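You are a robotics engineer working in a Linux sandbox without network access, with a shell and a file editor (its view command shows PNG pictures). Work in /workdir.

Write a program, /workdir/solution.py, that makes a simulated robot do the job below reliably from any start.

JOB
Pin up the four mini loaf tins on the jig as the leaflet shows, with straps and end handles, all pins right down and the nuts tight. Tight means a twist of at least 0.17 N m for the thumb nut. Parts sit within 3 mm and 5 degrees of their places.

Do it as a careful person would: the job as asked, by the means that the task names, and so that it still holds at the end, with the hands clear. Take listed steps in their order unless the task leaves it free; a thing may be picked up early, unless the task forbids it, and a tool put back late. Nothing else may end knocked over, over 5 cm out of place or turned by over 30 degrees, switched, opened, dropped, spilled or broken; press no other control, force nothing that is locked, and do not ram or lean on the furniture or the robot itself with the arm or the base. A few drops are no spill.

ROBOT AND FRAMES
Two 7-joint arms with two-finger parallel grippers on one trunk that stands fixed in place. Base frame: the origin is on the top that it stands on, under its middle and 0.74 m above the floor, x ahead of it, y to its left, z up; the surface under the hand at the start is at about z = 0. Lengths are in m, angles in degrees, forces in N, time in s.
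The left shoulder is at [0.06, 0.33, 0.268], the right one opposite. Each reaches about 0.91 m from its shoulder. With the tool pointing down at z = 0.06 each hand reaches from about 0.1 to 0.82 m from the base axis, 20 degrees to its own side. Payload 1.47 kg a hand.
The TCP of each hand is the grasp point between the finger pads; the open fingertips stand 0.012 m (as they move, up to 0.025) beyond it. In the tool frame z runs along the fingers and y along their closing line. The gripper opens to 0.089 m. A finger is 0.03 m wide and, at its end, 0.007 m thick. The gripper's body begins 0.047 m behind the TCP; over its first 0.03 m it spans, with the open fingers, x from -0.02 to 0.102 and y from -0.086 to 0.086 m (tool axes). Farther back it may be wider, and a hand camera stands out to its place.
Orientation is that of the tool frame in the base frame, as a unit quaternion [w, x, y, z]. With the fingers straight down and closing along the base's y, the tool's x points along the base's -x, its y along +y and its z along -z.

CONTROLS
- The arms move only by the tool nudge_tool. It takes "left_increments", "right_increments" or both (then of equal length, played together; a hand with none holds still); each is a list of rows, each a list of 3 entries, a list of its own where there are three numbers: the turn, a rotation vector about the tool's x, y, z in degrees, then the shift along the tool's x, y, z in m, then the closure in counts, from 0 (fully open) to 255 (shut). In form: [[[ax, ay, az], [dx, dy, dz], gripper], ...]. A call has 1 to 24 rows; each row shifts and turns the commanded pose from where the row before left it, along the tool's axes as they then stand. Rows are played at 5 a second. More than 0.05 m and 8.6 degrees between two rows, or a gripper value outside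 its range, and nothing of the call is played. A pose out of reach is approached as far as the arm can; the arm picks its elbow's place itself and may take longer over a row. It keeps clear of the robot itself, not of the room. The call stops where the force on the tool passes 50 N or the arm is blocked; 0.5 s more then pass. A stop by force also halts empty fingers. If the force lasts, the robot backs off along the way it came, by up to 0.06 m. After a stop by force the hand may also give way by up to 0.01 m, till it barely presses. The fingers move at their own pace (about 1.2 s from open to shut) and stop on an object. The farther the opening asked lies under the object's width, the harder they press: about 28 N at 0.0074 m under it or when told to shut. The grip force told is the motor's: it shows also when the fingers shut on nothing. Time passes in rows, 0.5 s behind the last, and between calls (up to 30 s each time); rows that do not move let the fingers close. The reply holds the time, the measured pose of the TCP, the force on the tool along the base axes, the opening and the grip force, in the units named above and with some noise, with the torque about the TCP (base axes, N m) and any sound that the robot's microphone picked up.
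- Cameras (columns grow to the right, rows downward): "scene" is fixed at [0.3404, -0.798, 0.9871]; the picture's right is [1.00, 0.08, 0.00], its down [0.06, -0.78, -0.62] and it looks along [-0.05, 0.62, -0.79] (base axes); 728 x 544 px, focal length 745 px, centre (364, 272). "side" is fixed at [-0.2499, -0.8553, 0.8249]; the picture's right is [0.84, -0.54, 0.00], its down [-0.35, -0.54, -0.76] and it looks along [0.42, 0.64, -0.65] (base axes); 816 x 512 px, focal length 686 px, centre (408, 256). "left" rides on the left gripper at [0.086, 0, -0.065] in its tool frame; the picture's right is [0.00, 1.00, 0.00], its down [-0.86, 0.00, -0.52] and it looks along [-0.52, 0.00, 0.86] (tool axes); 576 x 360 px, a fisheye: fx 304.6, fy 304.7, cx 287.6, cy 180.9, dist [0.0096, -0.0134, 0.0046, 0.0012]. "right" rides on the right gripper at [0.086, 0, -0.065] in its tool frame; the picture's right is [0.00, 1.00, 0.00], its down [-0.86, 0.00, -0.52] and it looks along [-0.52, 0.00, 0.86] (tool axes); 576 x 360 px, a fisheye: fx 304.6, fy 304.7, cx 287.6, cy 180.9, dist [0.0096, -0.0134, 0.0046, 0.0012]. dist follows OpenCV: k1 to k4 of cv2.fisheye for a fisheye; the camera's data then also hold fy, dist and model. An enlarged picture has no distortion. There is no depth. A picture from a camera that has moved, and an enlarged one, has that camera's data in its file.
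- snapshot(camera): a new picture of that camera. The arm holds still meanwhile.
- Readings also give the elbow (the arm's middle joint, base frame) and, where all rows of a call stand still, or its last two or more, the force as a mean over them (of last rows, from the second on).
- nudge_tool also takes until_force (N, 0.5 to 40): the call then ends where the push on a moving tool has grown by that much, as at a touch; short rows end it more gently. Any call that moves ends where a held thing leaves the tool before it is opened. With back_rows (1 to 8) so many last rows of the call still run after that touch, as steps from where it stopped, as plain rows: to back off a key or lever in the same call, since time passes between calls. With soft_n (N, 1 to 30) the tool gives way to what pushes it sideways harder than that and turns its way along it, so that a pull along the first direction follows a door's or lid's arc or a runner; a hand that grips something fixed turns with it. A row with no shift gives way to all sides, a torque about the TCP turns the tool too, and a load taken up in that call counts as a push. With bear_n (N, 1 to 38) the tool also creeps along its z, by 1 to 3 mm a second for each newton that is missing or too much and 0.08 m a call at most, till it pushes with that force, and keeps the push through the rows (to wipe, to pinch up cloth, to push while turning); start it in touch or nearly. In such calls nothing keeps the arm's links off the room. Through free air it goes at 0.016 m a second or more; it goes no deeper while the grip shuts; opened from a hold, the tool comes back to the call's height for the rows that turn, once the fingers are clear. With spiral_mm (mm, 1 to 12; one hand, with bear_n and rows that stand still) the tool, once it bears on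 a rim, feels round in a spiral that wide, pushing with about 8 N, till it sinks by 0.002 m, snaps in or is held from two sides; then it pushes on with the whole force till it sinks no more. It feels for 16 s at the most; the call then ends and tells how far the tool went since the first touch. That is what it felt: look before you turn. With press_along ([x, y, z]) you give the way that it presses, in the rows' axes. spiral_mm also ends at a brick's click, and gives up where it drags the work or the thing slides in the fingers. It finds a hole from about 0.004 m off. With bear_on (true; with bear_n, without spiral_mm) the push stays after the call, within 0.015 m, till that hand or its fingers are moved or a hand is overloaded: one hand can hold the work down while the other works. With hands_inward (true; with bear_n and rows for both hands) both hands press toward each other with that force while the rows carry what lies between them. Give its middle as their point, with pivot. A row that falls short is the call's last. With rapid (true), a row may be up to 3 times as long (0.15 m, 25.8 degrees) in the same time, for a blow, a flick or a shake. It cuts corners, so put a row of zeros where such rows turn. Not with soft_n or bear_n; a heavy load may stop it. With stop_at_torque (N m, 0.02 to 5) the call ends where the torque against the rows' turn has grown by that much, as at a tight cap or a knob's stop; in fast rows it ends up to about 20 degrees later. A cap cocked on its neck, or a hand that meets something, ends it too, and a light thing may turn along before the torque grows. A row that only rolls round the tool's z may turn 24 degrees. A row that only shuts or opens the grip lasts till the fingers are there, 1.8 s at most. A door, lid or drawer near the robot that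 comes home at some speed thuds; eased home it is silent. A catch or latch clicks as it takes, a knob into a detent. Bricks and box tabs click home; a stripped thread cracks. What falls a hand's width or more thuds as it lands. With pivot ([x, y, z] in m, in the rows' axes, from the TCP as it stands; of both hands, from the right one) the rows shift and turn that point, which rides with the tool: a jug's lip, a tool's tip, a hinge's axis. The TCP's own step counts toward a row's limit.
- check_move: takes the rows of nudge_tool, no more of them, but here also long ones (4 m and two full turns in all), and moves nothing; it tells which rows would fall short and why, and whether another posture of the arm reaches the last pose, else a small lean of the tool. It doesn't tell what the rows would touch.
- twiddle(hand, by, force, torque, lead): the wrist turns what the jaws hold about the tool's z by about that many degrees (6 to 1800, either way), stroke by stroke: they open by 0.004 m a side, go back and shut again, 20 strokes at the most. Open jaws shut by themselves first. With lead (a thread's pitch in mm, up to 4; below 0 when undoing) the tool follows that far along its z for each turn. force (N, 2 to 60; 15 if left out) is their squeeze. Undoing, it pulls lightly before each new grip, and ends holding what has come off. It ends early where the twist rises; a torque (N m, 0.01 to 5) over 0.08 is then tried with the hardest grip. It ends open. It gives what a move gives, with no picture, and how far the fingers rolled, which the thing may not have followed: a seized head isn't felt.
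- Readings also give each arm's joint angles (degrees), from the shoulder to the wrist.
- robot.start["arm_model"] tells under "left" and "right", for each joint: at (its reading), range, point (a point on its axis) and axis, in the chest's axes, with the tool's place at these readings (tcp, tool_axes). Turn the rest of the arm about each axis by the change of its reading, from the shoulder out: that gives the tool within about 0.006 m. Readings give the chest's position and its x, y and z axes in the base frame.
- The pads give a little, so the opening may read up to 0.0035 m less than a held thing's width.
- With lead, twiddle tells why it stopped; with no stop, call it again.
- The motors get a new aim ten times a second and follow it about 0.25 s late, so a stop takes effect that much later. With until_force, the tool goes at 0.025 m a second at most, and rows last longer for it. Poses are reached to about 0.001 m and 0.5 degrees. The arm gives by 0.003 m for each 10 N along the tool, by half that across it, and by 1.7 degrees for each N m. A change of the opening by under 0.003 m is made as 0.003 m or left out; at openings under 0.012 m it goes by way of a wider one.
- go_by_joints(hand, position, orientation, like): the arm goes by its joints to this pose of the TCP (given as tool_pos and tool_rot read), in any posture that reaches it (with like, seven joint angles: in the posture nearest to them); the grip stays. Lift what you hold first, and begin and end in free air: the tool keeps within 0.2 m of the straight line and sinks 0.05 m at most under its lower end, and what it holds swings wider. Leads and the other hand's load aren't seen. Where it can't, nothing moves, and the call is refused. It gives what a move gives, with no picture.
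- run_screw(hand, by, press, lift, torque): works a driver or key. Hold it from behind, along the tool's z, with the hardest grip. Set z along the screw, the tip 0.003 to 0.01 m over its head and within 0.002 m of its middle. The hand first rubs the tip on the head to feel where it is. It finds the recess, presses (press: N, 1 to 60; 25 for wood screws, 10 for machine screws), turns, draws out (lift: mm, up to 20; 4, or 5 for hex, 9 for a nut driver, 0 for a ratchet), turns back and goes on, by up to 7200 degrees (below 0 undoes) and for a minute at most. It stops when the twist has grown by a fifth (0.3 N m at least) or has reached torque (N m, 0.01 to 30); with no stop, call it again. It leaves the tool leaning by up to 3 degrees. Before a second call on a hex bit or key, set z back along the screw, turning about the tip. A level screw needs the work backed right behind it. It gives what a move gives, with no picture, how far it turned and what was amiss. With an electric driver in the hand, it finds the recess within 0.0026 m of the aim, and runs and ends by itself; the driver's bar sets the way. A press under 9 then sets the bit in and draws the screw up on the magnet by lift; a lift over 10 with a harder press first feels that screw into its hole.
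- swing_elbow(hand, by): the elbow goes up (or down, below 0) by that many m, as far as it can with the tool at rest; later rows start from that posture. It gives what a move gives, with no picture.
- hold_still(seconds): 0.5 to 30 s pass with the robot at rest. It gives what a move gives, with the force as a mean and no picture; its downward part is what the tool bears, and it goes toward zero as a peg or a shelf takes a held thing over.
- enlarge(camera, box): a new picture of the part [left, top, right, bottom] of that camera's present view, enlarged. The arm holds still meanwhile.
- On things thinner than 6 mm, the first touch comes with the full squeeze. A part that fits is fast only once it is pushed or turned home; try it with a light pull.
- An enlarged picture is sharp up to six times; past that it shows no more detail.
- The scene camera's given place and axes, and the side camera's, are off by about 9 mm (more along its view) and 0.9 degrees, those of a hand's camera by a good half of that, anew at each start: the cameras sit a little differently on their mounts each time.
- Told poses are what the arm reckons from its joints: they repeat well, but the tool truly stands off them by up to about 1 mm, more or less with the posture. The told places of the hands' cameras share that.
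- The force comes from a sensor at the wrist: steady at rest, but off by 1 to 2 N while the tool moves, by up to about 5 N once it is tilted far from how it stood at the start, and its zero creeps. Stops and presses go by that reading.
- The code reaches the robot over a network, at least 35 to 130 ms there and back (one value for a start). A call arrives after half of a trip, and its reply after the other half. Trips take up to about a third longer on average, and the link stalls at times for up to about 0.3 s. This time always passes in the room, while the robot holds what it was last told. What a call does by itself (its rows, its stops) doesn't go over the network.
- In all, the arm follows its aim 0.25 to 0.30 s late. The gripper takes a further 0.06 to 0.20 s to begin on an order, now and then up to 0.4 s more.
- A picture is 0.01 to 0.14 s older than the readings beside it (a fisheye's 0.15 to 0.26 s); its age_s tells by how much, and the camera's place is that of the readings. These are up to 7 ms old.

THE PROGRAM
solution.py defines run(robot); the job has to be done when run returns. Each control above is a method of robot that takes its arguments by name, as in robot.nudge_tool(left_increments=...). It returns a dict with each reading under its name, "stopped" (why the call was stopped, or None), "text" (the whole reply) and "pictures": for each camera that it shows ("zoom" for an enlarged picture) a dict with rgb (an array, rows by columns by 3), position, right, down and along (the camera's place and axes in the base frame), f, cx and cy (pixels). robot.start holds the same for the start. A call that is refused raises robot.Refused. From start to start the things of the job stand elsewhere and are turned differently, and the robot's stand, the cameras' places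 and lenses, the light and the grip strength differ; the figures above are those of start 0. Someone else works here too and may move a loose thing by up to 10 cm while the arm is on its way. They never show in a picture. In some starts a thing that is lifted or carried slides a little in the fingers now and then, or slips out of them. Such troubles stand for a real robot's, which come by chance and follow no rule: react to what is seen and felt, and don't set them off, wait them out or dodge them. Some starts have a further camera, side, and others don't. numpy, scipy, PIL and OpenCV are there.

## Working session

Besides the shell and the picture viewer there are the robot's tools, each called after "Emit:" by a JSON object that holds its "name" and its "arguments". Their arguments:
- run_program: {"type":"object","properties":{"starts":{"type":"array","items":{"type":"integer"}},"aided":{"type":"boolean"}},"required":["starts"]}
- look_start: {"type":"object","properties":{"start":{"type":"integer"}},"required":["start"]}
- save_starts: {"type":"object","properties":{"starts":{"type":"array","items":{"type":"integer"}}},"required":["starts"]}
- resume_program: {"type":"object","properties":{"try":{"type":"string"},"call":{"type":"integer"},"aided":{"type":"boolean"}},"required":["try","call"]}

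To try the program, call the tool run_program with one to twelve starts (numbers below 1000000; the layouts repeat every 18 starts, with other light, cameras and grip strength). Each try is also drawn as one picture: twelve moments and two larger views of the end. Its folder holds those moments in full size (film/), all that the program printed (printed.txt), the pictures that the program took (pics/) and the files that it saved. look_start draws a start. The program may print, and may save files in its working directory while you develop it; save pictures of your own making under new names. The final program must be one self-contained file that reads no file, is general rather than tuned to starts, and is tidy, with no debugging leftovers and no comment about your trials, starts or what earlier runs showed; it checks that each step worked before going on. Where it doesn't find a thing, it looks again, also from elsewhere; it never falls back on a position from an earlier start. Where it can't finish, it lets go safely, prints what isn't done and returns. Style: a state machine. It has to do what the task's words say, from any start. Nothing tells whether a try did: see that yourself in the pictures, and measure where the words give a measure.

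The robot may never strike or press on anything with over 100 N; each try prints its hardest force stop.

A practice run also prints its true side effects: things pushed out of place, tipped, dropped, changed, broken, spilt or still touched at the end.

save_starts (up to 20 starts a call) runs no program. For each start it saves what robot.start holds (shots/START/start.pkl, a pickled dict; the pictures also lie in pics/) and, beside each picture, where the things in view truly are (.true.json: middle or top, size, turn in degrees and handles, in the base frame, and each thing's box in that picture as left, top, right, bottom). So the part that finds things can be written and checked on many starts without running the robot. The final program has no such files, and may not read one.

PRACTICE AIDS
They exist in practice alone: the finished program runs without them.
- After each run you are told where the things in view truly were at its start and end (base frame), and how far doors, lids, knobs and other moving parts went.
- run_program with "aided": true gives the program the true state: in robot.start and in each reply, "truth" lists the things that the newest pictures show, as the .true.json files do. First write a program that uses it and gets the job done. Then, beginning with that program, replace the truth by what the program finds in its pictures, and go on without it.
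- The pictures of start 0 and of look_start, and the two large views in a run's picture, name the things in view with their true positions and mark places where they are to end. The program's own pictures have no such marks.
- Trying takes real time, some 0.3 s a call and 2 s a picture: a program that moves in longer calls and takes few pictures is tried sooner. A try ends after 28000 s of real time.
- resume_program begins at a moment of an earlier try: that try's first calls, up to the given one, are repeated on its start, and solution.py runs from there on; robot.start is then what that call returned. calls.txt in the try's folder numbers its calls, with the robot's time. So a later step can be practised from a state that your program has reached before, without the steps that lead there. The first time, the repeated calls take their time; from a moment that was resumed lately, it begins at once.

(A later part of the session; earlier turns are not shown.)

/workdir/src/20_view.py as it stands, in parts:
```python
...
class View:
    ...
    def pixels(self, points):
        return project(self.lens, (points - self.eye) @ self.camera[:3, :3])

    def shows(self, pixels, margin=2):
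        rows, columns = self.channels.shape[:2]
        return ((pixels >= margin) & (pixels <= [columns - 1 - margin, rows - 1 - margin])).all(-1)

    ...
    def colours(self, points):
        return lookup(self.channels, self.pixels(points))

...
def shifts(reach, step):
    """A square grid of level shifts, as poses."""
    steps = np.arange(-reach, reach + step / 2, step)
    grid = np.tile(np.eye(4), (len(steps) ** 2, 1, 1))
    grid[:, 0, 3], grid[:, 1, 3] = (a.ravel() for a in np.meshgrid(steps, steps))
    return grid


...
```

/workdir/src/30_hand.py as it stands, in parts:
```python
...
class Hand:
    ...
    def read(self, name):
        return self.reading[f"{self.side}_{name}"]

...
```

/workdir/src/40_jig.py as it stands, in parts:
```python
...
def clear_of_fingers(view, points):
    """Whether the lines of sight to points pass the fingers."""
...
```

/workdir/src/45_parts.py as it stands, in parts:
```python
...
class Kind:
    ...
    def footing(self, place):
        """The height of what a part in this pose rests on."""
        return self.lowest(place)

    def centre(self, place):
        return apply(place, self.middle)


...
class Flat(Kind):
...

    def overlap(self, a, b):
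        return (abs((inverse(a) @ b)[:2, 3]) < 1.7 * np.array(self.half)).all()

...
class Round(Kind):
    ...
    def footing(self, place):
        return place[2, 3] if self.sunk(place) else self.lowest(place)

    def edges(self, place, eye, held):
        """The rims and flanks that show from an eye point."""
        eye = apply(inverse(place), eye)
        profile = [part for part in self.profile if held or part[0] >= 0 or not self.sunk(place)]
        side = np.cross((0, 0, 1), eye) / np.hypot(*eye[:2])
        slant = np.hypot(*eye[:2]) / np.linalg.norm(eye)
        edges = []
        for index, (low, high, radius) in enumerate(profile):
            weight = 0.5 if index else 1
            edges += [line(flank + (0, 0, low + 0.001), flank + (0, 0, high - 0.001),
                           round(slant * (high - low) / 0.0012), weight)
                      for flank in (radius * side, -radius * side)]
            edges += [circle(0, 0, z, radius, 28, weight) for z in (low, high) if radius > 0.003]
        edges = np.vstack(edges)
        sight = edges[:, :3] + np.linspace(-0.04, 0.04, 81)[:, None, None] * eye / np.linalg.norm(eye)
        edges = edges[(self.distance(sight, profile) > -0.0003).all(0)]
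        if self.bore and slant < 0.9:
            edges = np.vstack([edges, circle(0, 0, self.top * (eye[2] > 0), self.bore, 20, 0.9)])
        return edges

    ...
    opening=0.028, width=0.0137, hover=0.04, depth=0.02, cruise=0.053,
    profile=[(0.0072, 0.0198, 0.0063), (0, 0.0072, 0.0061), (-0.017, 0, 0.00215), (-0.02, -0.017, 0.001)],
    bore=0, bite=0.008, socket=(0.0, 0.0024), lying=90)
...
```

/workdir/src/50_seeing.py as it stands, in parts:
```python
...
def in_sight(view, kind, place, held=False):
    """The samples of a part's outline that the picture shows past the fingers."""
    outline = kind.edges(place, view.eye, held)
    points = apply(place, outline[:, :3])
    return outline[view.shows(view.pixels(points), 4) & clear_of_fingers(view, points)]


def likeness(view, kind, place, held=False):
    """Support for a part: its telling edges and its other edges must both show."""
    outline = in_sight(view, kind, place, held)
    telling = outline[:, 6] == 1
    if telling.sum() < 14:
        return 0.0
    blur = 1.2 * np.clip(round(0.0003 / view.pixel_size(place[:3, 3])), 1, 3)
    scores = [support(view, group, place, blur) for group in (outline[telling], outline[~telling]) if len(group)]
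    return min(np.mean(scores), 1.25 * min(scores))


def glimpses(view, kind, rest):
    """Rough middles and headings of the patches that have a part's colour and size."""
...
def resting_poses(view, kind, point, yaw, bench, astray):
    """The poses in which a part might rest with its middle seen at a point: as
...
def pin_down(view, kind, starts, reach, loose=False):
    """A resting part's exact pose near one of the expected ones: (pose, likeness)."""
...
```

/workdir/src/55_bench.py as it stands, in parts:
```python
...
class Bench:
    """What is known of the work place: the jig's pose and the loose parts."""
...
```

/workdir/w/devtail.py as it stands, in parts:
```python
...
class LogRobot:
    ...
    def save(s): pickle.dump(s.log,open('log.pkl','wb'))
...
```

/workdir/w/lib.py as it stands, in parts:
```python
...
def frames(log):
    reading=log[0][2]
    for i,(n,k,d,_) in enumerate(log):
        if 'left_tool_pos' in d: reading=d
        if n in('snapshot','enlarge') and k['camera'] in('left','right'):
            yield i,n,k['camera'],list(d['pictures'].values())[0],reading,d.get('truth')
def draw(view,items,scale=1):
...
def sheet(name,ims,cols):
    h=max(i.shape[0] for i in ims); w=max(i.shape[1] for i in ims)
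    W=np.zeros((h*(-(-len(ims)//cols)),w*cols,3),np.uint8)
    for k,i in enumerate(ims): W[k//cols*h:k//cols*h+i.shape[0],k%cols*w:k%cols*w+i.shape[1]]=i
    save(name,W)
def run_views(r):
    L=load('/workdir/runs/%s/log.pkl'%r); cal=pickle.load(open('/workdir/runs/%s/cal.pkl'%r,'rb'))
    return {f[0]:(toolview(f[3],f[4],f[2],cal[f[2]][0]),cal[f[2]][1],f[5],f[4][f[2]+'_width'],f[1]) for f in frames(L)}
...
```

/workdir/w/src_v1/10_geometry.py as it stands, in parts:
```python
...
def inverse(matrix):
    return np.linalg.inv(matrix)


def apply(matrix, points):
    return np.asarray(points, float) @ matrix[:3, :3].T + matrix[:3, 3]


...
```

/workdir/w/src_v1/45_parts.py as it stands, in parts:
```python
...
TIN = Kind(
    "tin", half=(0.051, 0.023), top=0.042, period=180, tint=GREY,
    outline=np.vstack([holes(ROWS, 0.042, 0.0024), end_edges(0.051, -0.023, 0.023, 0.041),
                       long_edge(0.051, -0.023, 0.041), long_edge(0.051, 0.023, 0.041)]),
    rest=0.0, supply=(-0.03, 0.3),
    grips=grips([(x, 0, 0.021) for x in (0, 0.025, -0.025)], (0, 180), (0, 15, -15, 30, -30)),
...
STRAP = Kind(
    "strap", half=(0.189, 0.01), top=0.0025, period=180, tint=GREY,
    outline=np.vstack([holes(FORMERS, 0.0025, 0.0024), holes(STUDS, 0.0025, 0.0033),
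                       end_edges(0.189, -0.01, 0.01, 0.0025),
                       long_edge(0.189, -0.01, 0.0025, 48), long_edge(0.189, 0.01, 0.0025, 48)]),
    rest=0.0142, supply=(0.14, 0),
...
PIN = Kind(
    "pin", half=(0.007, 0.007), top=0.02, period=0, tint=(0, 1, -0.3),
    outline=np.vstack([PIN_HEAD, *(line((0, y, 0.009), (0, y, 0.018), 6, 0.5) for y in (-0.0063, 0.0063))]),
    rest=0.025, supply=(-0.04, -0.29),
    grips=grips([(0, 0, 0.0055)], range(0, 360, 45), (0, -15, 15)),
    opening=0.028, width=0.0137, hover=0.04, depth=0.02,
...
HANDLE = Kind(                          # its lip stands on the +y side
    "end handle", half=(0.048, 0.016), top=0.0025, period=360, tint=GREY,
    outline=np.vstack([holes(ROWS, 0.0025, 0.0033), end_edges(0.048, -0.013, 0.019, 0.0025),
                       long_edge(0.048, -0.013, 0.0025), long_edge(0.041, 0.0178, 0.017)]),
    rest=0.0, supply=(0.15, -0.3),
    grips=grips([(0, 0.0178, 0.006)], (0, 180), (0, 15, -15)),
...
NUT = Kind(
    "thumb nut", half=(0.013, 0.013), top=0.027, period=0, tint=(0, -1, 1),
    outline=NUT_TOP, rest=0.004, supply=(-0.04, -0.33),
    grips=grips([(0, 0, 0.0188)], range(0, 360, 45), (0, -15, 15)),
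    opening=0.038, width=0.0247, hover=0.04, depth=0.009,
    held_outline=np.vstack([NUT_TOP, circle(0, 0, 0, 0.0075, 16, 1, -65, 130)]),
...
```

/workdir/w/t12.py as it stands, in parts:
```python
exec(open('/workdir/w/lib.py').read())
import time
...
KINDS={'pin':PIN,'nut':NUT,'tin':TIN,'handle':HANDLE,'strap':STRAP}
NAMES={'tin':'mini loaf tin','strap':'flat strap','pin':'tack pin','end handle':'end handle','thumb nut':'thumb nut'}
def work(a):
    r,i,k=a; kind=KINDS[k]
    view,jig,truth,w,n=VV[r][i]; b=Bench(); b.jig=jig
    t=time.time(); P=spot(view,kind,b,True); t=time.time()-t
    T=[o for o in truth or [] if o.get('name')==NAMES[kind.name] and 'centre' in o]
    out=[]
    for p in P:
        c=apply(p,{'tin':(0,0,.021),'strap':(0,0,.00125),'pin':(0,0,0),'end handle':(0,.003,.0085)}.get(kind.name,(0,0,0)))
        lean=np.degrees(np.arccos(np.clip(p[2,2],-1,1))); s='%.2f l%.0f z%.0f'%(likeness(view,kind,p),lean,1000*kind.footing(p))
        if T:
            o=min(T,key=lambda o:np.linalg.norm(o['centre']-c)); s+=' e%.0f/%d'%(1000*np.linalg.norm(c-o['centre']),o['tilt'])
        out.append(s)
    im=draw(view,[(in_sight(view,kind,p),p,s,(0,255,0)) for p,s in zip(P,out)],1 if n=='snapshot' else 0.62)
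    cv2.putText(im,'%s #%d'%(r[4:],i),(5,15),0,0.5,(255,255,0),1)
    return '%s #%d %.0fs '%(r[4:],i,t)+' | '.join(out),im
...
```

```bash
cd /workdir; grep -h "DROP" runs/014_start*/out.txt | wc -l; for r in 2 6 7 8 10 11 18 35; do echo "== $r"; grep "DROP" runs/014_start$r/out.txt | cut -c1-170; done
```

```text
55
== 2
DROP pin row 6/10 at [-0.032 -0.143  0.11 ] -> (array([ 0.006, -0.231,  0.007]), None, 90) pics from #296
DROP pin row 2/10 at [ 0.032 -0.22   0.091] -> (array([ 0.073, -0.23 ,  0.007]), None, 90) pics from #315
DROP pin row 6/16 at [-0.102 -0.091  0.073] -> (array([-0.103, -0.109,  0.007]), None, 90) pics from #334
DROP pin row 0/21 at [-0.053 -0.28   0.072] -> (array([-0.058, -0.283,  0.032]), None, 90) pics from #353
DROP pin row 0/21 at [-0.106 -0.244  0.073] -> (array([-0.114, -0.179,  0.007]), None, 90) pics from #372
DROP pin row 3/22 at [ 0.057 -0.243  0.073] -> (array([ 0.059, -0.268,  0.007]), None, 90) pics from #391
DROP pin row 0/26 at [-0.006 -0.243  0.073] -> (array([-0.022, -0.246,  0.032]), None, 90) pics from #439
DROP pin row 7/24 at [ 0.105 -0.136  0.073] -> (array([ 0.1  , -0.143,  0.007]), None, 90) pics from #458
DROP end handle row 3/10 at [-0.    -0.231  0.04 ] -> (array([ 0.071, -0.236,  0.024]), None, 20) pics from #480
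DROP end handle row 16/47 at [ 0.14  -0.282  0.04 ] -> (array([ 0.147, -0.281,  0.007]), None, 0) pics from #501
DROP thumb nut row 8/10 at [-0.032 -0.176  0.088] -> None pics from #526
DROP thumb nut row 0/12 at [-0.066 -0.319  0.04 ] -> None pics from #547
DROP thumb nut row 0/27 at [-0.018 -0.319  0.04 ] -> None pics from #568
DROP thumb nut row 21/27 at [0.113 0.176 0.099] -> None pics from #588
== 6
== 7
DROP pin row 7/13 at [-0.032 -0.194  0.11 ] -> (array([-0.02 , -0.211,  0.007]), None, 90) pics from #156
DROP pin row 0/13 at [-0.002 -0.274  0.074] -> (array([ 0.002, -0.272,  0.032]), None, 90) pics from #177
DROP pin row 5/19 at [-0.1   -0.195  0.073] -> (array([-0.113, -0.22 ,  0.007]), None, 90) pics from #197
DROP pin row 0/19 at [ 0.022 -0.244  0.073] -> (array([-0.019, -0.255,  0.025]), None, 0) pics from #222
DROP pin row 0/29 at [ 0.003 -0.287  0.073] -> (array([-0.002, -0.265,  0.032]), None, 90) pics from #243
DROP pin row 0/27 at [-0.081 -0.285  0.073] -> (array([-0.077, -0.277,  0.032]), None, 90) pics from #264
== 8
DROP pin row 3/13 at [-0.038 -0.231  0.073] -> (array([-0.052, -0.228,  0.006]), None, 90) pics from #169
DROP pin row 8/13 at [ 0.032 -0.168  0.11 ] -> (array([ 0.035, -0.22 ,  0.01 ]), None, 58) pics from #190
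DROP pin row 8/19 at [-0.105 -0.117  0.073] -> (array([-0.1  , -0.131,  0.006]), None, 90) pics from #211
DROP pin row 9/19 at [ 0.105 -0.091  0.073] -> (array([ 0.102, -0.134,  0.006]), None, 90) pics from #236
DROP pin row 27/29 at [-0.032  0.039  0.09 ] -> (array([-0.025,  0.038,  0.069]), None, 100) pics from #259
DROP pin row 5/27 at [-0.004 -0.254  0.072] -> (array([ 0.007, -0.246,  0.031]), None, 90) pics from #281
DROP pin row 3/30 at [-0.099 -0.239  0.072] -> (array([-0.184, -0.206,  0.006]), None, 90) pics from #300
DROP pin row 22/30 at [0.102 0.117 0.073] -> (array([0.08 , 0.08 , 0.006]), None, 90) pics from #325
DROP end handle row 1/11 at [ 0.049 -0.262  0.04 ] -> (array([ 0.091, -0.268,  0.008]), None, 0) pics from #348
DROP end handle row 17/45 at [ 0.14  -0.279  0.04 ] -> (array([ 0.143, -0.267,  0.01 ]), None, 3) pics from #369
DROP thumb nut row 4/11 at [-0.032 -0.228  0.04 ] -> None pics from #391
DROP thumb nut row 0/11 at [-0.031 -0.313  0.04 ] -> None pics from #412
DROP thumb nut row 11/34 at [ 0.108 -0.2    0.04 ] -> None pics from #431
DROP thumb nut row 22/32 at [0.108 0.118 0.04 ] -> None pics from #451
== 10
DROP pin row 9/13 at [-0.032 -0.143  0.11 ] -> (array([-0.009, -0.211,  0.02 ]), None, 180) pics from #187
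DROP pin row 2/13 at [ 0.015 -0.247  0.073] -> None pics from #208
DROP pin row 10/19 at [-0.105 -0.065  0.073] -> None pics from #229
DROP pin row 13/19 at [ 0.105 -0.039  0.11 ] -> None pics from #253
DROP pin row 17/29 at [-0.086 -0.047  0.073] -> None pics from #272
DROP pin row 6/27 at [ 0.015 -0.249  0.073] -> None pics from #296
DROP pin row 4/30 at [-0.103 -0.238  0.073] -> None pics from #315
DROP pin row 0/30 at [-0.081 -0.248  0.074] -> (array([-0.036, -0.22 ,  0.007]), None, 90) pics from #338
DROP end handle row 6/13 at [-0.    -0.261  0.07 ] -> (array([ 0.02 , -0.272,  0.034]), None, 0) pics from #364
DROP end handle row 0/41 at [ 0.174 -0.259  0.041] -> (array([ 0.192, -0.258,  0.009]), None, 0) pics from #384
DROP thumb nut row 0/11 at [-0.085 -0.314  0.04 ] -> None pics from #407
== 11
DROP tin row 0/38 at [0.128 0.415 0.05 ] -> (array([0.126, 0.43 , 0.021]), None, 0) pics from #62
DROP tin row 17/22 at [ 0.058 -0.039  0.09 ] -> (array([ 0.135, -0.032,  0.038]), None, 0) pics from #81
DROP tin row 0/15 at [-0.041  0.306  0.05 ] -> (array([-0.062,  0.327,  0.021]), None, 0) pics from #100
DROP tin row 3/24 at [0.087 0.378 0.05 ] -> (array([0.054, 0.392, 0.021]), None, 0) pics from #127
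== 18
DROP tin row 21/26 at [ 0.058 -0.117  0.09 ] -> (array([ 0.116, -0.112,  0.039]), None, 0) pics from #59
DROP tin row 12/29 at [0.146 0.155 0.05 ] -> (array([0.139, 0.192, 0.03 ]), None, 18) pics from #81
DROP tin row 9/29 at [0.161 0.299 0.05 ] -> (array([0.164, 0.327, 0.022]), None, 0) pics from #136
DROP tin row 0/14 at [0.11  0.306 0.05 ] -> (array([0.116, 0.308, 0.022]), None, 0) pics from #169
DROP strap row 2/13 at [ 0.105 -0.     0.03 ] -> (array([ 0.114, -0.   ,  0.019]), None, 0) pics from #212
== 35
DROP tin row 7/31 at [0.122 0.279 0.05 ] -> (array([0.084, 0.321, 0.034]), None, 58) pics from #41
```

```bash
cd /workdir; time OMP_NUM_THREADS=1 python3 w/t12.py pin 2:315-390 8:211-258
```

```text
start2 #318 54s 0.88 l0 z25 e1/0 | 0.86 l0 z25 e1/0 | 0.85 l0 z25 e1/0 | 0.82 l0 z25 e1/0 | 0.79 l0 z25 e1/0 | 0.78 l0 z25 e1/0 | 0.78 l180 z0 e17/90 | 0.73 l90 z0 e177/0 | 0.69 l0 z25 e94/90
start2 #321 55s 0.88 l0 z25 e1/0 | 0.91 l90 z-0 e176/0 | 0.88 l0 z25 e1/0 | 0.88 l0 z25 e1/0 | 0.85 l0 z25 e1/0 | 0.84 l0 z25 e1/0 | 0.81 l0 z25 e1/0 | 0.76 l4 z0 e14/90 | 0.71 l90 z-0 e1/90
start2 #337 27s 0.72 l0 z25 e21/90 | 0.74 l90 z16 e320/90
start2 #340 24s 0.82 l175 z-0 e18/90 | 0.75 l90 z-0 e1/90
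start2 #356 45s 0.89 l0 z25 e1/0 | 0.83 l0 z25 e1/0 | 0.76 l0 z25 e1/0 | 0.75 l90 z-0 e1/90 | 0.74 l0 z0 e25/0
start2 #359 40s 0.84 l0 z25 e1/0 | 0.84 l0 z25 e1/0 | 0.84 l0 z25 e1/0 | 0.84 l0 z25 e1/0 | 0.84 l100 z-2 e1/90 | 0.75 l100 z59 e93/90 | 0.69 l90 z-0 e2/90
start2 #375 50s 0.87 l180 z25 e20/0 | 0.81 l0 z25 e1/0 | 0.77 l0 z25 e20/90 | 0.78 l0 z-0 e37/90 | 0.78 l180 z25 e20/0 | 0.74 l90 z-0 e1/90 | 0.74 l0 z0 e10/90 | 0.68 l0 z25 e26/90
start2 #378 22s 0.83 l98 z-1 e1/90 | 0.74 l0 z25 e19/90 | 0.76 l90 z60 e100/90
start8 #216 35s 0.87 l0 z25 e0/0 | 0.85 l0 z25 e1/0 | 0.85 l0 z25 e0/0 | 0.84 l0 z25 e0/0 | 0.83 l0 z25 e0/0 | 0.72 l0 z60 e94/58
start8 #221 15s 0.97 l90 z25 e16/0 | 0.80 l0 z25 e0/0 | 0.70 l90 z0 e1/90
start8 #240 32s 0.80 l0 z25 e0/0 | 0.78 l0 z25 e1/0 | 0.76 l0 z25 e1/0 | 0.83 l99 z-2 e34/0 | 0.71 l90 z-0 e2/90
start8 #244 23s 0.93 l90 z25 e49/0 | 0.85 l0 z25 e0/0 | 0.78 l0 z25 e0/0 | 0.75 l90 z0 e1/90 | 0.75 l90 z0 e1/90 | 0.72 l90 z-0 e32/90
real	1m7.488s
user	1m48.388s
sys	0m2.255s
```

View /workdir/w/m1.png

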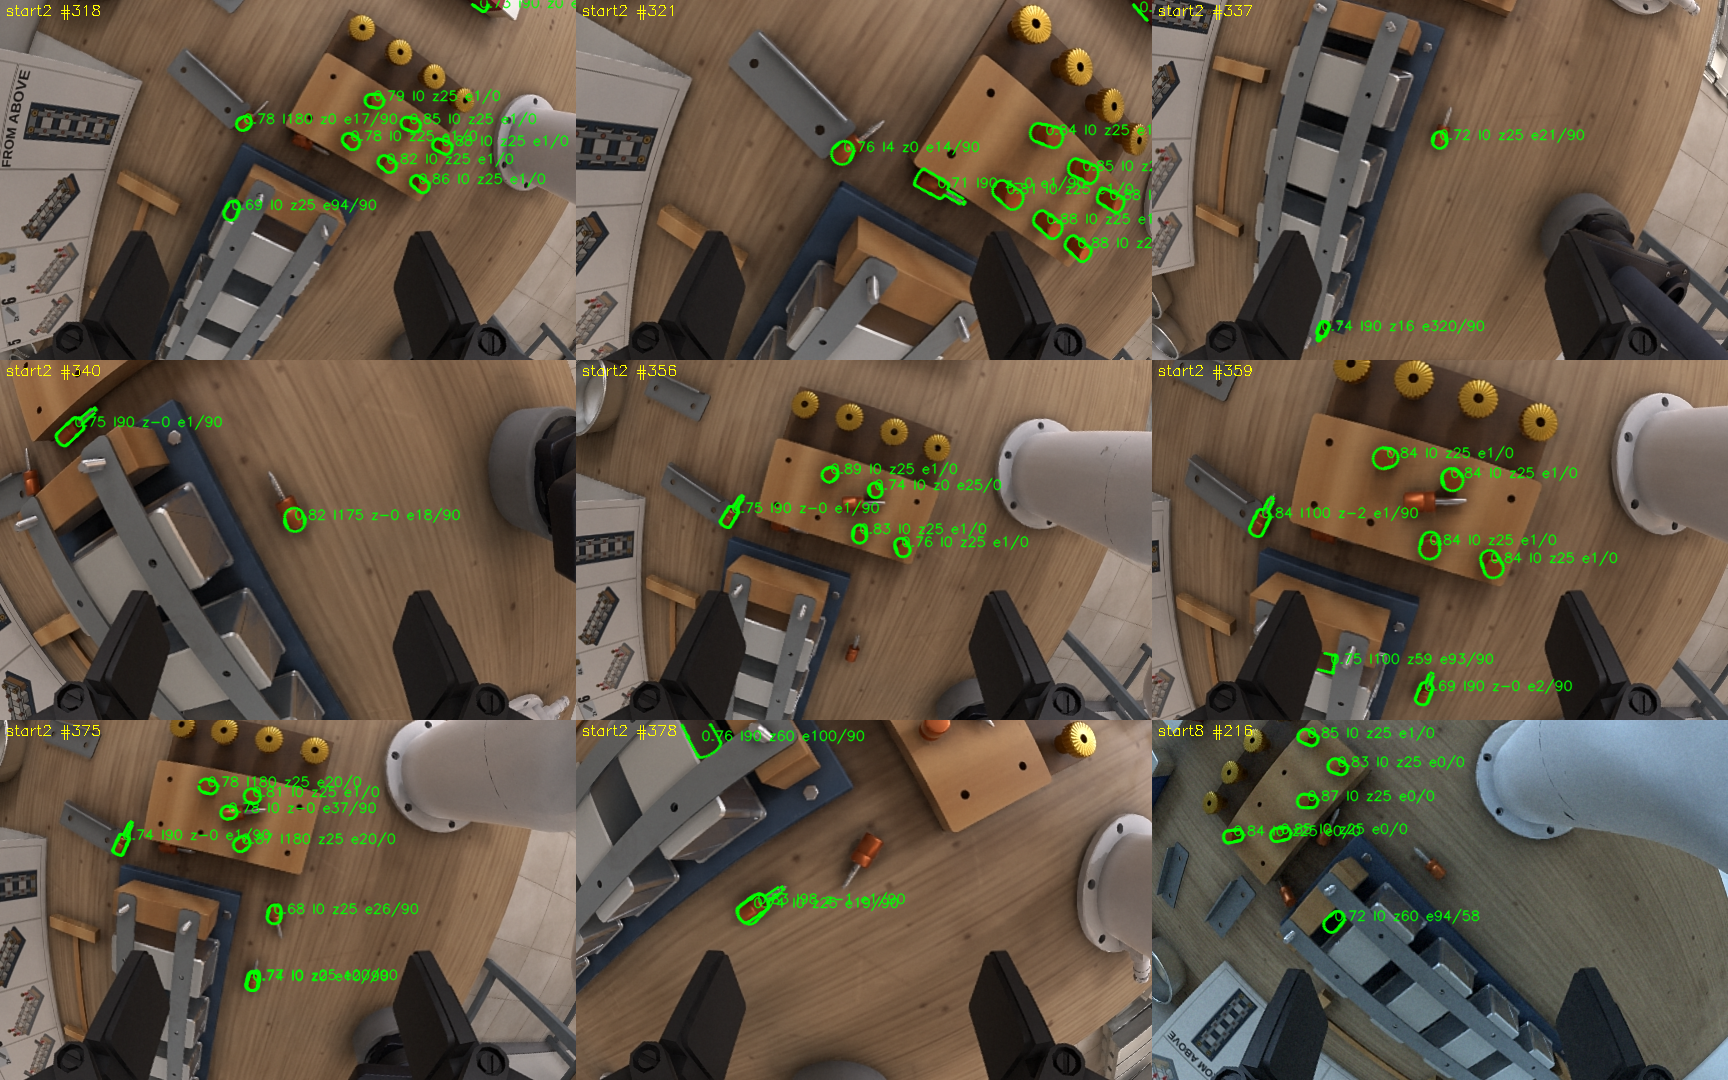

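```bash
cd /workdir; cat > w/t13.py <<'EOF'
exec(open('/workdir/w/lib.py').read())
ims=[]
for r in ['2','7','8']:
    V=run_views('014_start'+r)
    ids=[int(l.split('#')[-1]) for l in open('/workdir/runs/014_start%s/out.txt'%r) if l.startswith('DROP pin')]
    for i0 in ids[:6]:
        i=min([i for i in V if i>i0 and V[i][4]=='enlarge'])
        if i>i0+12: continue
        im=V[i][0].lens['rgb']; h,w=im.shape[:2]
        im=cv2.resize(im[h//5:-h//5,w//5:-w//5],(300,300)); cv2.putText(im,'%s #%d'%(r,i),(5,15),0,.5,(255,255,0)); ims.append(im)
sheet('/workdir/w/m1.png',ims,6)
EOF
python3 w/t13.py
```

```text
(no output)
```

View /workdir/w/m1.png

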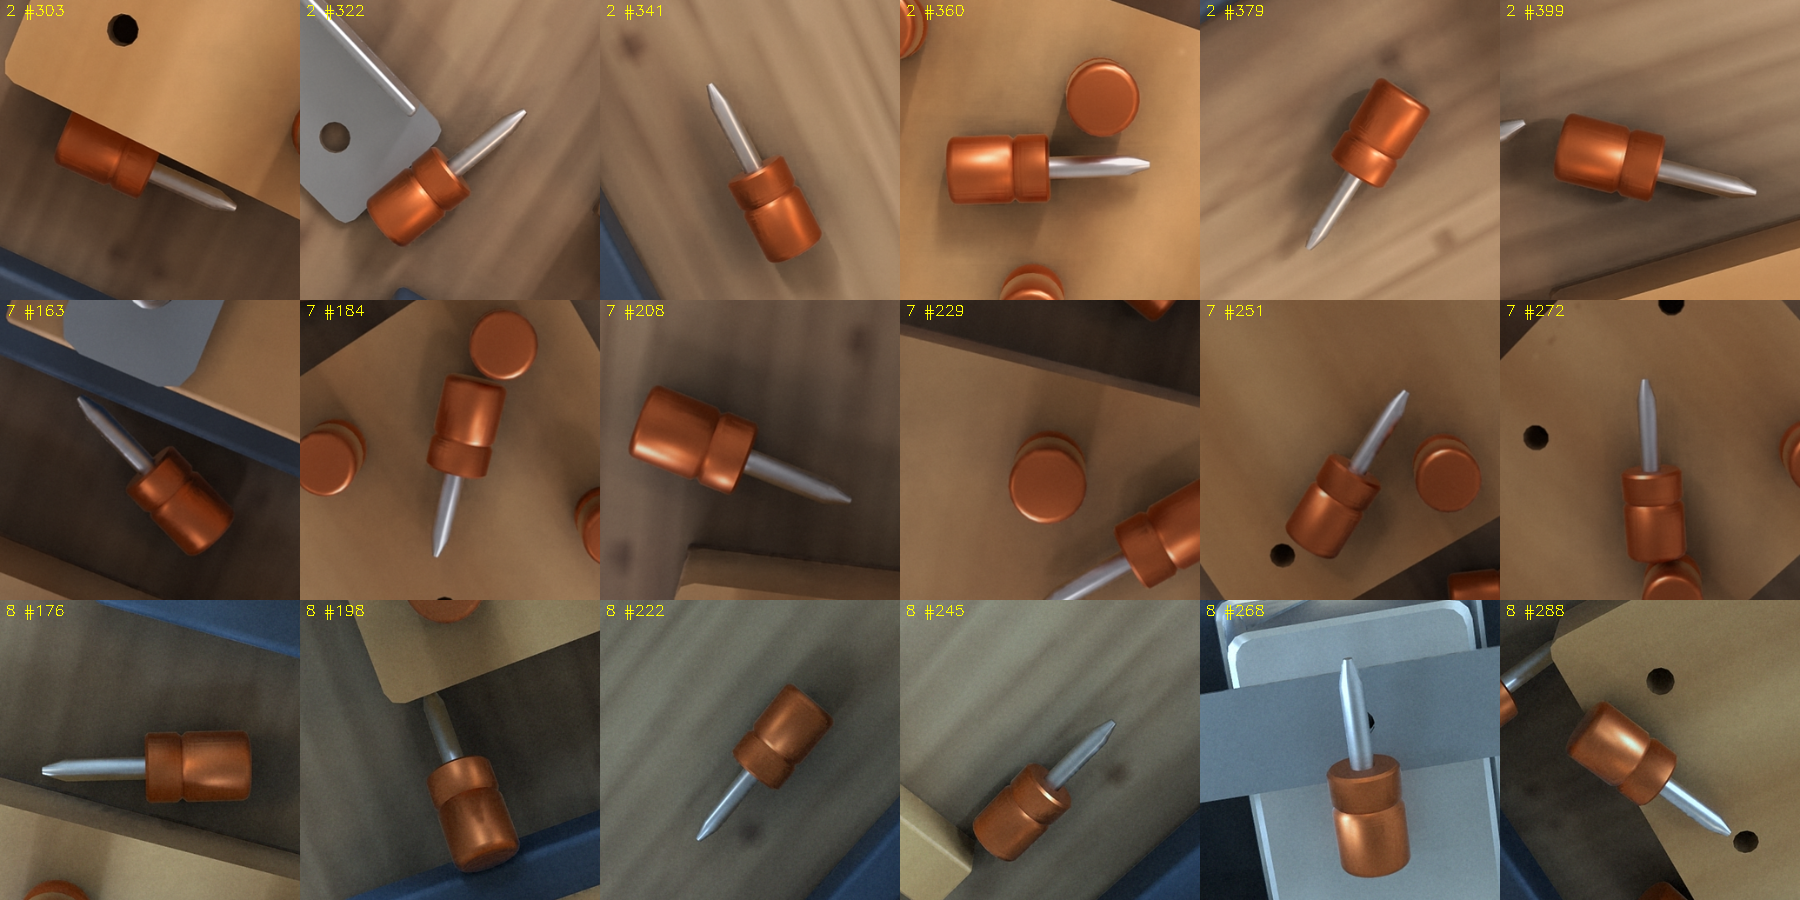

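```bash
cd /workdir; cat > w/t14.py <<'EOF'
# zoom classification of dropped parts: t14.py kind runs...
exec(open('/workdir/w/lib.py').read())
import time
from multiprocessing import Pool
KINDS={'pin':PIN,'nut':NUT,'tin':TIN,'handle':HANDLE,'strap':STRAP}
NAMES={'tin':'mini loaf tin','strap':'flat strap','pin':'tack pin','end handle':'end handle','thumb nut':'thumb nut'}
kind=KINDS[sys.argv[1]]
def work(a):
    r,i=a
    view,jig,truth,w,n=VV[r][i]; b=Bench(); b.jig=jig
    wide=VV[r][i-1][0]
    t=time.time()
    G=glimpses(wide,kind,0.012)
    c=np.array(view.lens['rgb'].shape[1::-1])/2
    G=sorted(G,key=lambda g:np.linalg.norm(view.pixels(g[0])-c))
    if not G: return 'none',view.lens['rgb'][::2,::2]
    point,yaw=G[0]
    p,sc=pin_down(view,kind,resting_poses(view,kind,point,yaw,b,True),0.008,True); t=time.time()-t
    T=[o for o in truth or [] if o.get('name')==NAMES[kind.name] and 'centre' in o]
    c=apply(p,{'tin':(0,0,.021),'strap':(0,0,.00125),'pin':(0,0,0),'end handle':(0,.003,.0085)}.get(kind.name,(0,0,0)))
    lean=np.degrees(np.arccos(np.clip(p[2,2],-1,1))); s='%.2f l%.0f z%.0f'%(sc,lean,1000*kind.footing(p))
    if T:
        o=min(T,key=lambda o:np.linalg.norm(o['centre']-c)); s+=' e%.0f/%d'%(1000*np.linalg.norm(c-o['centre']),o['tilt'])
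    k=300/view.lens['rgb'].shape[0]
    im=draw(view,[(in_sight(view,kind,p),p,'',(0,255,0))],k)
    cv2.putText(im,'%s #%d %s'%(r[9:],i,s),(5,15),0,0.5,(255,255,0),1)
    return '%s #%d %.0fs n%d '%(r[9:],i,t,len(G))+s,im
jobs=[]; VV={}
for r in sys.argv[2:]:
    r='014_start'+r; V=VV[r]=run_views(r)
    for l in open('/workdir/runs/%s/out.txt'%r):
        if l.startswith('DROP '+kind.name):
            i0=int(l.split('#')[-1]); ids=[i for i in V if i0<i<i0+15 and V[i][4]=='enlarge' and i-1 in V and V[i-1][4]=='snapshot']
            if ids: jobs.append((r,ids[0]))
with Pool(2) as p: R=p.map(work,jobs)
for s,_ in R: print(s)
sheet('/workdir/w/m1.png',[im for _,im in R][:24],6)
EOF
time OMP_NUM_THREADS=1 python3 w/t14.py pin 2 7 8 10
```

```text
2 #303 1s n21 0.45 l87 z-3 e4/90
2 #322 1s n24 0.73 l90 z-0 e1/90
2 #341 0s n9 0.74 l90 z-0 e1/90
2 #360 1s n14 0.64 l90 z25 e1/90
2 #379 1s n9 0.71 l90 z-0 e1/90
2 #399 1s n22 0.61 l180 z0 e19/90
2 #446 1s n24 0.70 l90 z25 e1/90
2 #465 1s n19 0.65 l180 z15 e29/90
7 #163 1s n20 0.72 l102 z-7 e3/90
7 #184 1s n21 0.73 l90 z25 e1/90
7 #208 1s n23 0.67 l85 z-1 e2/90
7 #229 1s n20 0.78 l1 z32 e8/0
7 #251 1s n16 0.74 l90 z25 e1/90
7 #272 1s n17 0.67 l90 z25 e1/90
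8 #176 1s n17 0.58 l90 z0 e1/90
8 #198 1s n16 0.72 l0 z-0 e18/58
8 #222 0s n8 0.71 l90 z-0 e1/90
8 #245 1s n19 0.80 l90 z0 e1/90
8 #268 1s n14 0.77 l99 z59 e2/100
8 #288 1s n22 0.71 l90 z25 e1/90
8 #332 1s n12 0.59 l90 z0 e1/90
10 #194 1s n18 0.87 l180 z0 e0/180
10 #347 1s n13 0.69 l90 z0 e1/90
real	0m19.308s
user	0m21.285s
sys	0m3.051s
```

View /workdir/w/m1.png

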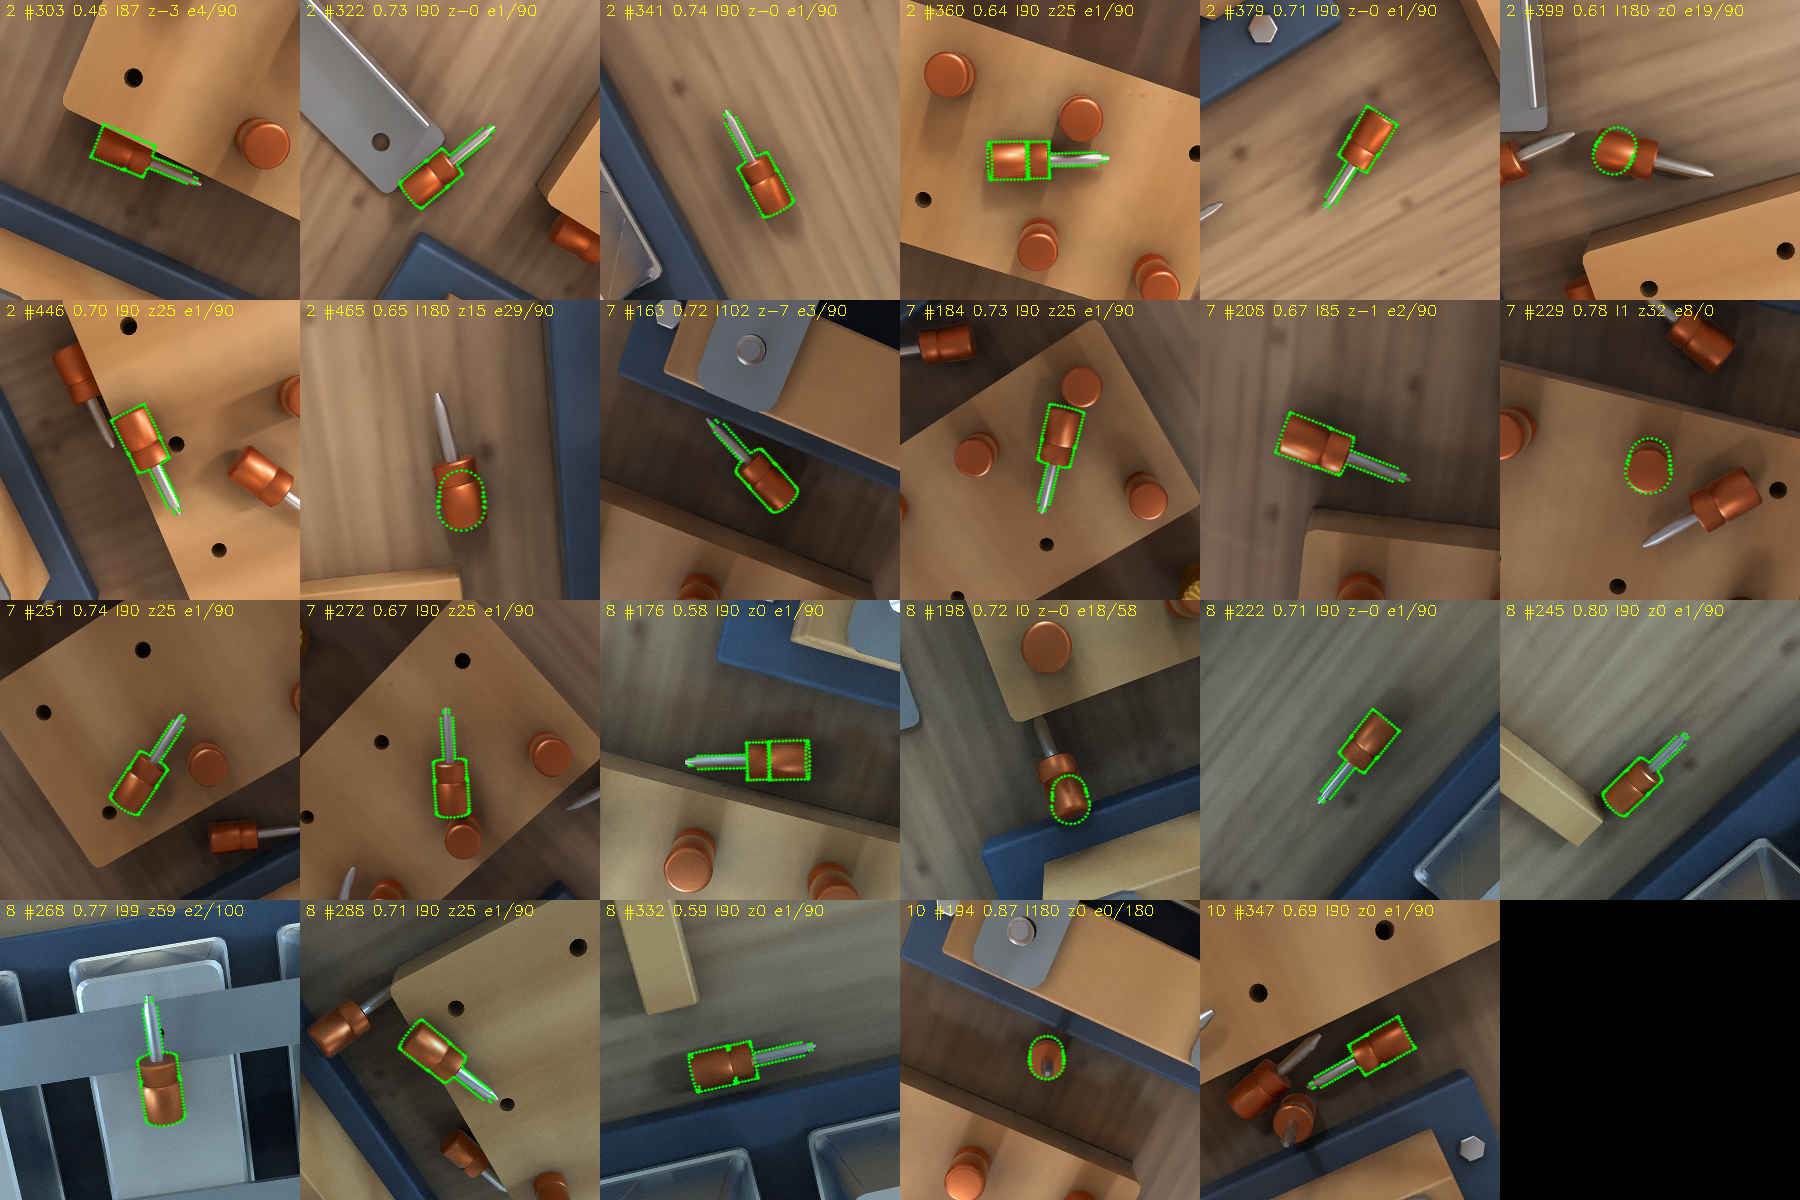

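```bash
cd /workdir; cat > w/t15.py <<'EOF'
exec(open('/workdir/w/lib.py').read())
kind=PIN; ims=[]; acc=[]
for r,ids in (('2',(322,341,360,379,446)),('7',(184,251,272)),('8',(176,222,245,288,332))):
    V=run_views('014_start'+r)
    for i in ids:
        view,jig,truth,w,n=V[i]; b=Bench(); b.jig=jig
        G=glimpses(V[i-1][0],kind,0.012); c=np.array(view.lens['rgb'].shape[1::-1])/2
        point,yaw=min(G,key=lambda g:np.linalg.norm(view.pixels(g[0])-c))
        p,sc=pin_down(view,kind,resting_poses(view,kind,point,yaw,b,True),0.008,True)
        eye=apply(inverse(p),view.eye); side=np.cross((0,0,1),eye)/np.hypot(*eye[:2])
        z,s=np.meshgrid(np.arange(-0.024,0.024,0.00005),np.arange(-0.009,0.009,0.00005))
        px=view.pixels(apply(p,s[...,None]*side+z[...,None]*[0,0,1])).astype(np.float32)
        im=cv2.remap(view.lens['rgb'],px,None,cv2.INTER_CUBIC)
        if abs(eye[2])/np.linalg.norm(eye)<0.3: acc.append(im.astype(float))
        print(r,i,'%.2f'%(eye[2]/np.linalg.norm(eye)))
A=np.mean(acc,0); A=np.clip(A*1.5,0,255).astype(np.uint8); print(len(acc))
for g in range(-24,25,2): c=int((g+24)*20); A[::6,c:c+1]=(0,255,255); cv2.putText(A,str(g),(c,10),0,.35,(255,255,0))
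for g in range(-8,9,2): c=int((g+9)*20); A[c:c+1,::6]=(0,255,255); cv2.putText(A,str(g),(0,c),0,.35,(255,255,0))
save('/workdir/w/m1.png',cv2.resize(A,None,fx=1.5,fy=1.5))
EOF
python3 w/t15.py
```

```text
2 322 -0.11
2 341 -0.13
2 360 -0.02
2 379 0.14
2 446 0.14
7 184 0.19
7 251 -0.18
7 272 -0.19
8 176 0.00
8 222 0.14
8 245 -0.31
8 288 0.29
8 332 -0.04
12
```

View /workdir/w/m1.png

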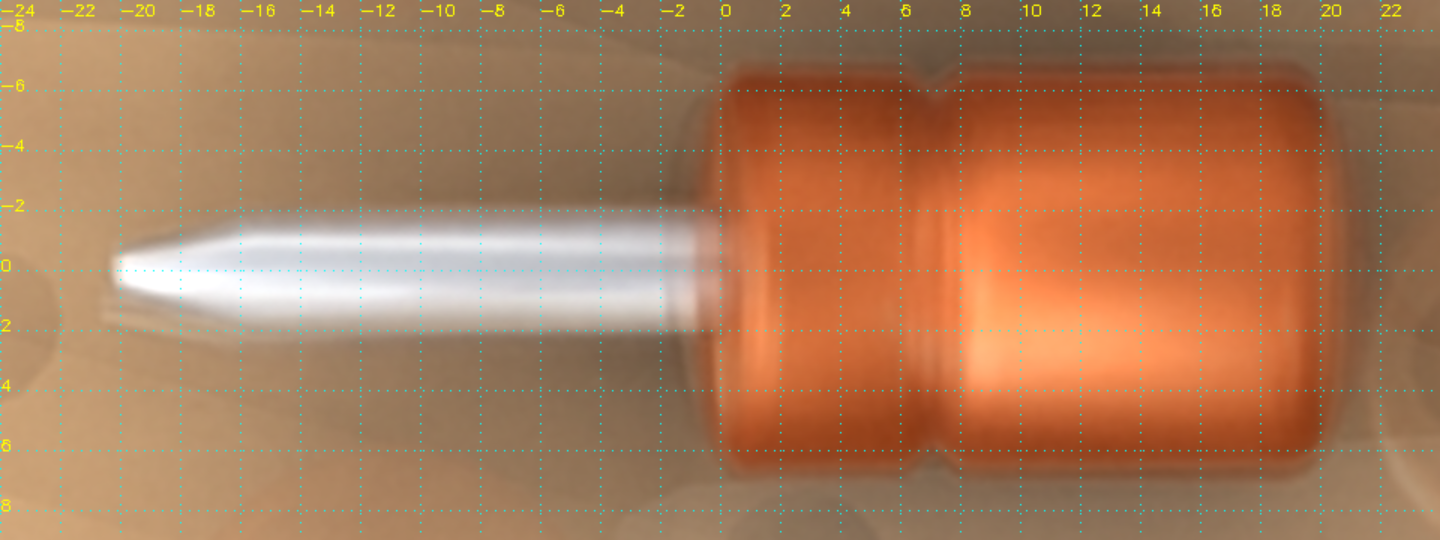

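```bash
cd /workdir; python3 - <<'EOF'
import re
p='src/45_parts.py'; s=open(p).read()
s=s.replace("profile=[(0.0072, 0.0198, 0.0063), (0, 0.0072, 0.0061), (-0.017, 0, 0.00215), (-0.02, -0.017, 0.001)],",
"profile=[(0.0072, 0.0198, 0.0064), (0.0002, 0.0072, 0.0063), (-0.0165, 0, 0.0019), (-0.02, -0.0165, 0.001)],")
s=s.replace("""        sight = edges[:, :3] + np.linspace(-0.04, 0.04, 81)[:, None, None] * eye / np.linalg.norm(eye)
        edges = edges[(self.distance(sight, profile) > -0.0003).all(0)]
""","""        edges = edges[self.passing(edges[:, :3], eye, profile) > -0.0003]
""")
s=s.replace("""    def overlap(self, a, b):
        return np.linalg.norm((self.centre(a)""","""    def passing(self, points, eye, profile):
        \"\"\"How closely the lines of sight through points pass the part.\"\"\"
        along = np.linspace(-0.04, 0.04, 81)[:, None, None] * eye / np.linalg.norm(eye)
        return self.distance(points + along, profile).min(0)

    def overlap(self, a, b):
        return np.linalg.norm((self.centre(a)""")
open(p,'w').write(s)
p='src/50_seeing.py'; s=open(p).read()
s=s.replace('''def likeness(view''','''def colouring(view, kind, place):
    """How well a turned part's colour fills its outline and ends there, from 0 to 1."""
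    grid = shifts(0.021, 0.0015)[:, :3, 3]
    points = kind.centre(place) + grid @ view.camera[:3, :3].T
    points = points[view.shows(view.pixels(points)) & clear_of_fingers(view, points)]
    distance = kind.passing(*(apply(inverse(place), p) for p in (points, view.eye)), kind.profile[:2])
    tint = view.colours(points) @ kind.tint
    inside, ring = tint[distance < -0.0007], tint[(distance > 0.0012) & (distance < 0.004)]
    if min(len(inside), len(ring)) < 10:
        return 0.0
    high, low = np.median(inside), np.median(ring)
    agreement = np.mean(inside > low + 0.3 * (high - low)) - np.mean(ring > low + 0.6 * (high - low))
    return max(agreement, 0) * np.clip((high - low) / 0.25, 0, 1)


def likeness(view''',1)
s=s.replace('''    return min(np.mean(scores), 1.25 * min(scores))
''','''    score = min(np.mean(scores), 1.25 * min(scores))
    if isinstance(kind, Round) and not held:
        return np.sqrt(max(score, 0)) * colouring(view, kind, place)
    return score
''')
open(p,'w').write(s)
EOF
sed -i "s/s='%.2f l%.0f z%.0f'%(sc,lean,1000\*kind.footing(p))/s='%.2f c%.2f l%.0f z%.0f'%(sc,colouring(view,kind,p) if isinstance(kind,Round) else 0,lean,1000*kind.footing(p))/" w/t14.py
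time OMP_NUM_THREADS=1 python3 w/t14.py pin 2 7 8 10;  OMP_NUM_THREADS=1 python3 w/t14.py nut 2 8 10
```

```text
2 #303 1s n21 0.72 c0.99 l84 z-4 e5/90
2 #322 1s n24 0.87 c1.00 l90 z0 e1/90
2 #341 1s n9 0.88 c1.00 l90 z0 e1/90
2 #360 1s n14 0.73 c0.91 l90 z25 e1/90
2 #379 1s n9 0.84 c0.98 l90 z-0 e1/90
2 #399 1s n22 0.76 c0.99 l90 z0 e1/90
2 #446 1s n24 0.80 c0.94 l90 z25 e1/90
2 #465 1s n19 0.80 c0.98 l91 z-0 e1/90
7 #163 1s n20 0.84 c0.99 l90 z-0 e1/90
7 #184 1s n21 0.77 c0.87 l90 z25 e1/90
7 #208 0s n23 0.75 c0.95 l90 z-0 e1/90
7 #229 1s n20 0.86 c0.98 l180 z25 e20/0
7 #251 1s n16 0.85 c0.98 l90 z25 e1/90
7 #272 1s n17 0.74 c0.86 l90 z25 e1/90
8 #176 1s n17 0.75 c1.00 l90 z0 e1/90
8 #198 1s n16 0.78 c0.98 l90 z0 e5/58
8 #222 1s n8 0.86 c1.00 l90 z-0 e1/90
8 #245 1s n19 0.89 c0.99 l90 z0 e1/90
8 #268 1s n14 0.89 c1.00 l90 z60 e4/100
8 #288 1s n22 0.80 c0.95 l90 z25 e1/90
8 #332 0s n12 0.78 c1.00 l90 z-0 e1/90
10 #194 1s n18 0.78 c0.83 l180 z0 e1/180
10 #347 1s n13 0.82 c1.00 l90 z0 e1/90
real	0m17.015s
user	0m18.527s
sys	0m2.855s
Traceback (most recent call last):
  File "/workdir/w/t14.py", line 37, in <module>
    sheet('/workdir/w/m1.png',[im for _,im in R][:24],6)
    ~~~~~^^^^^^^^^^^^^^^^^^^^^^^^^^^^^^^^^^^^^^^^^^^^^^^
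  File "<string>", line 25, in sheet
ValueError: max() iterable argument is empty
```

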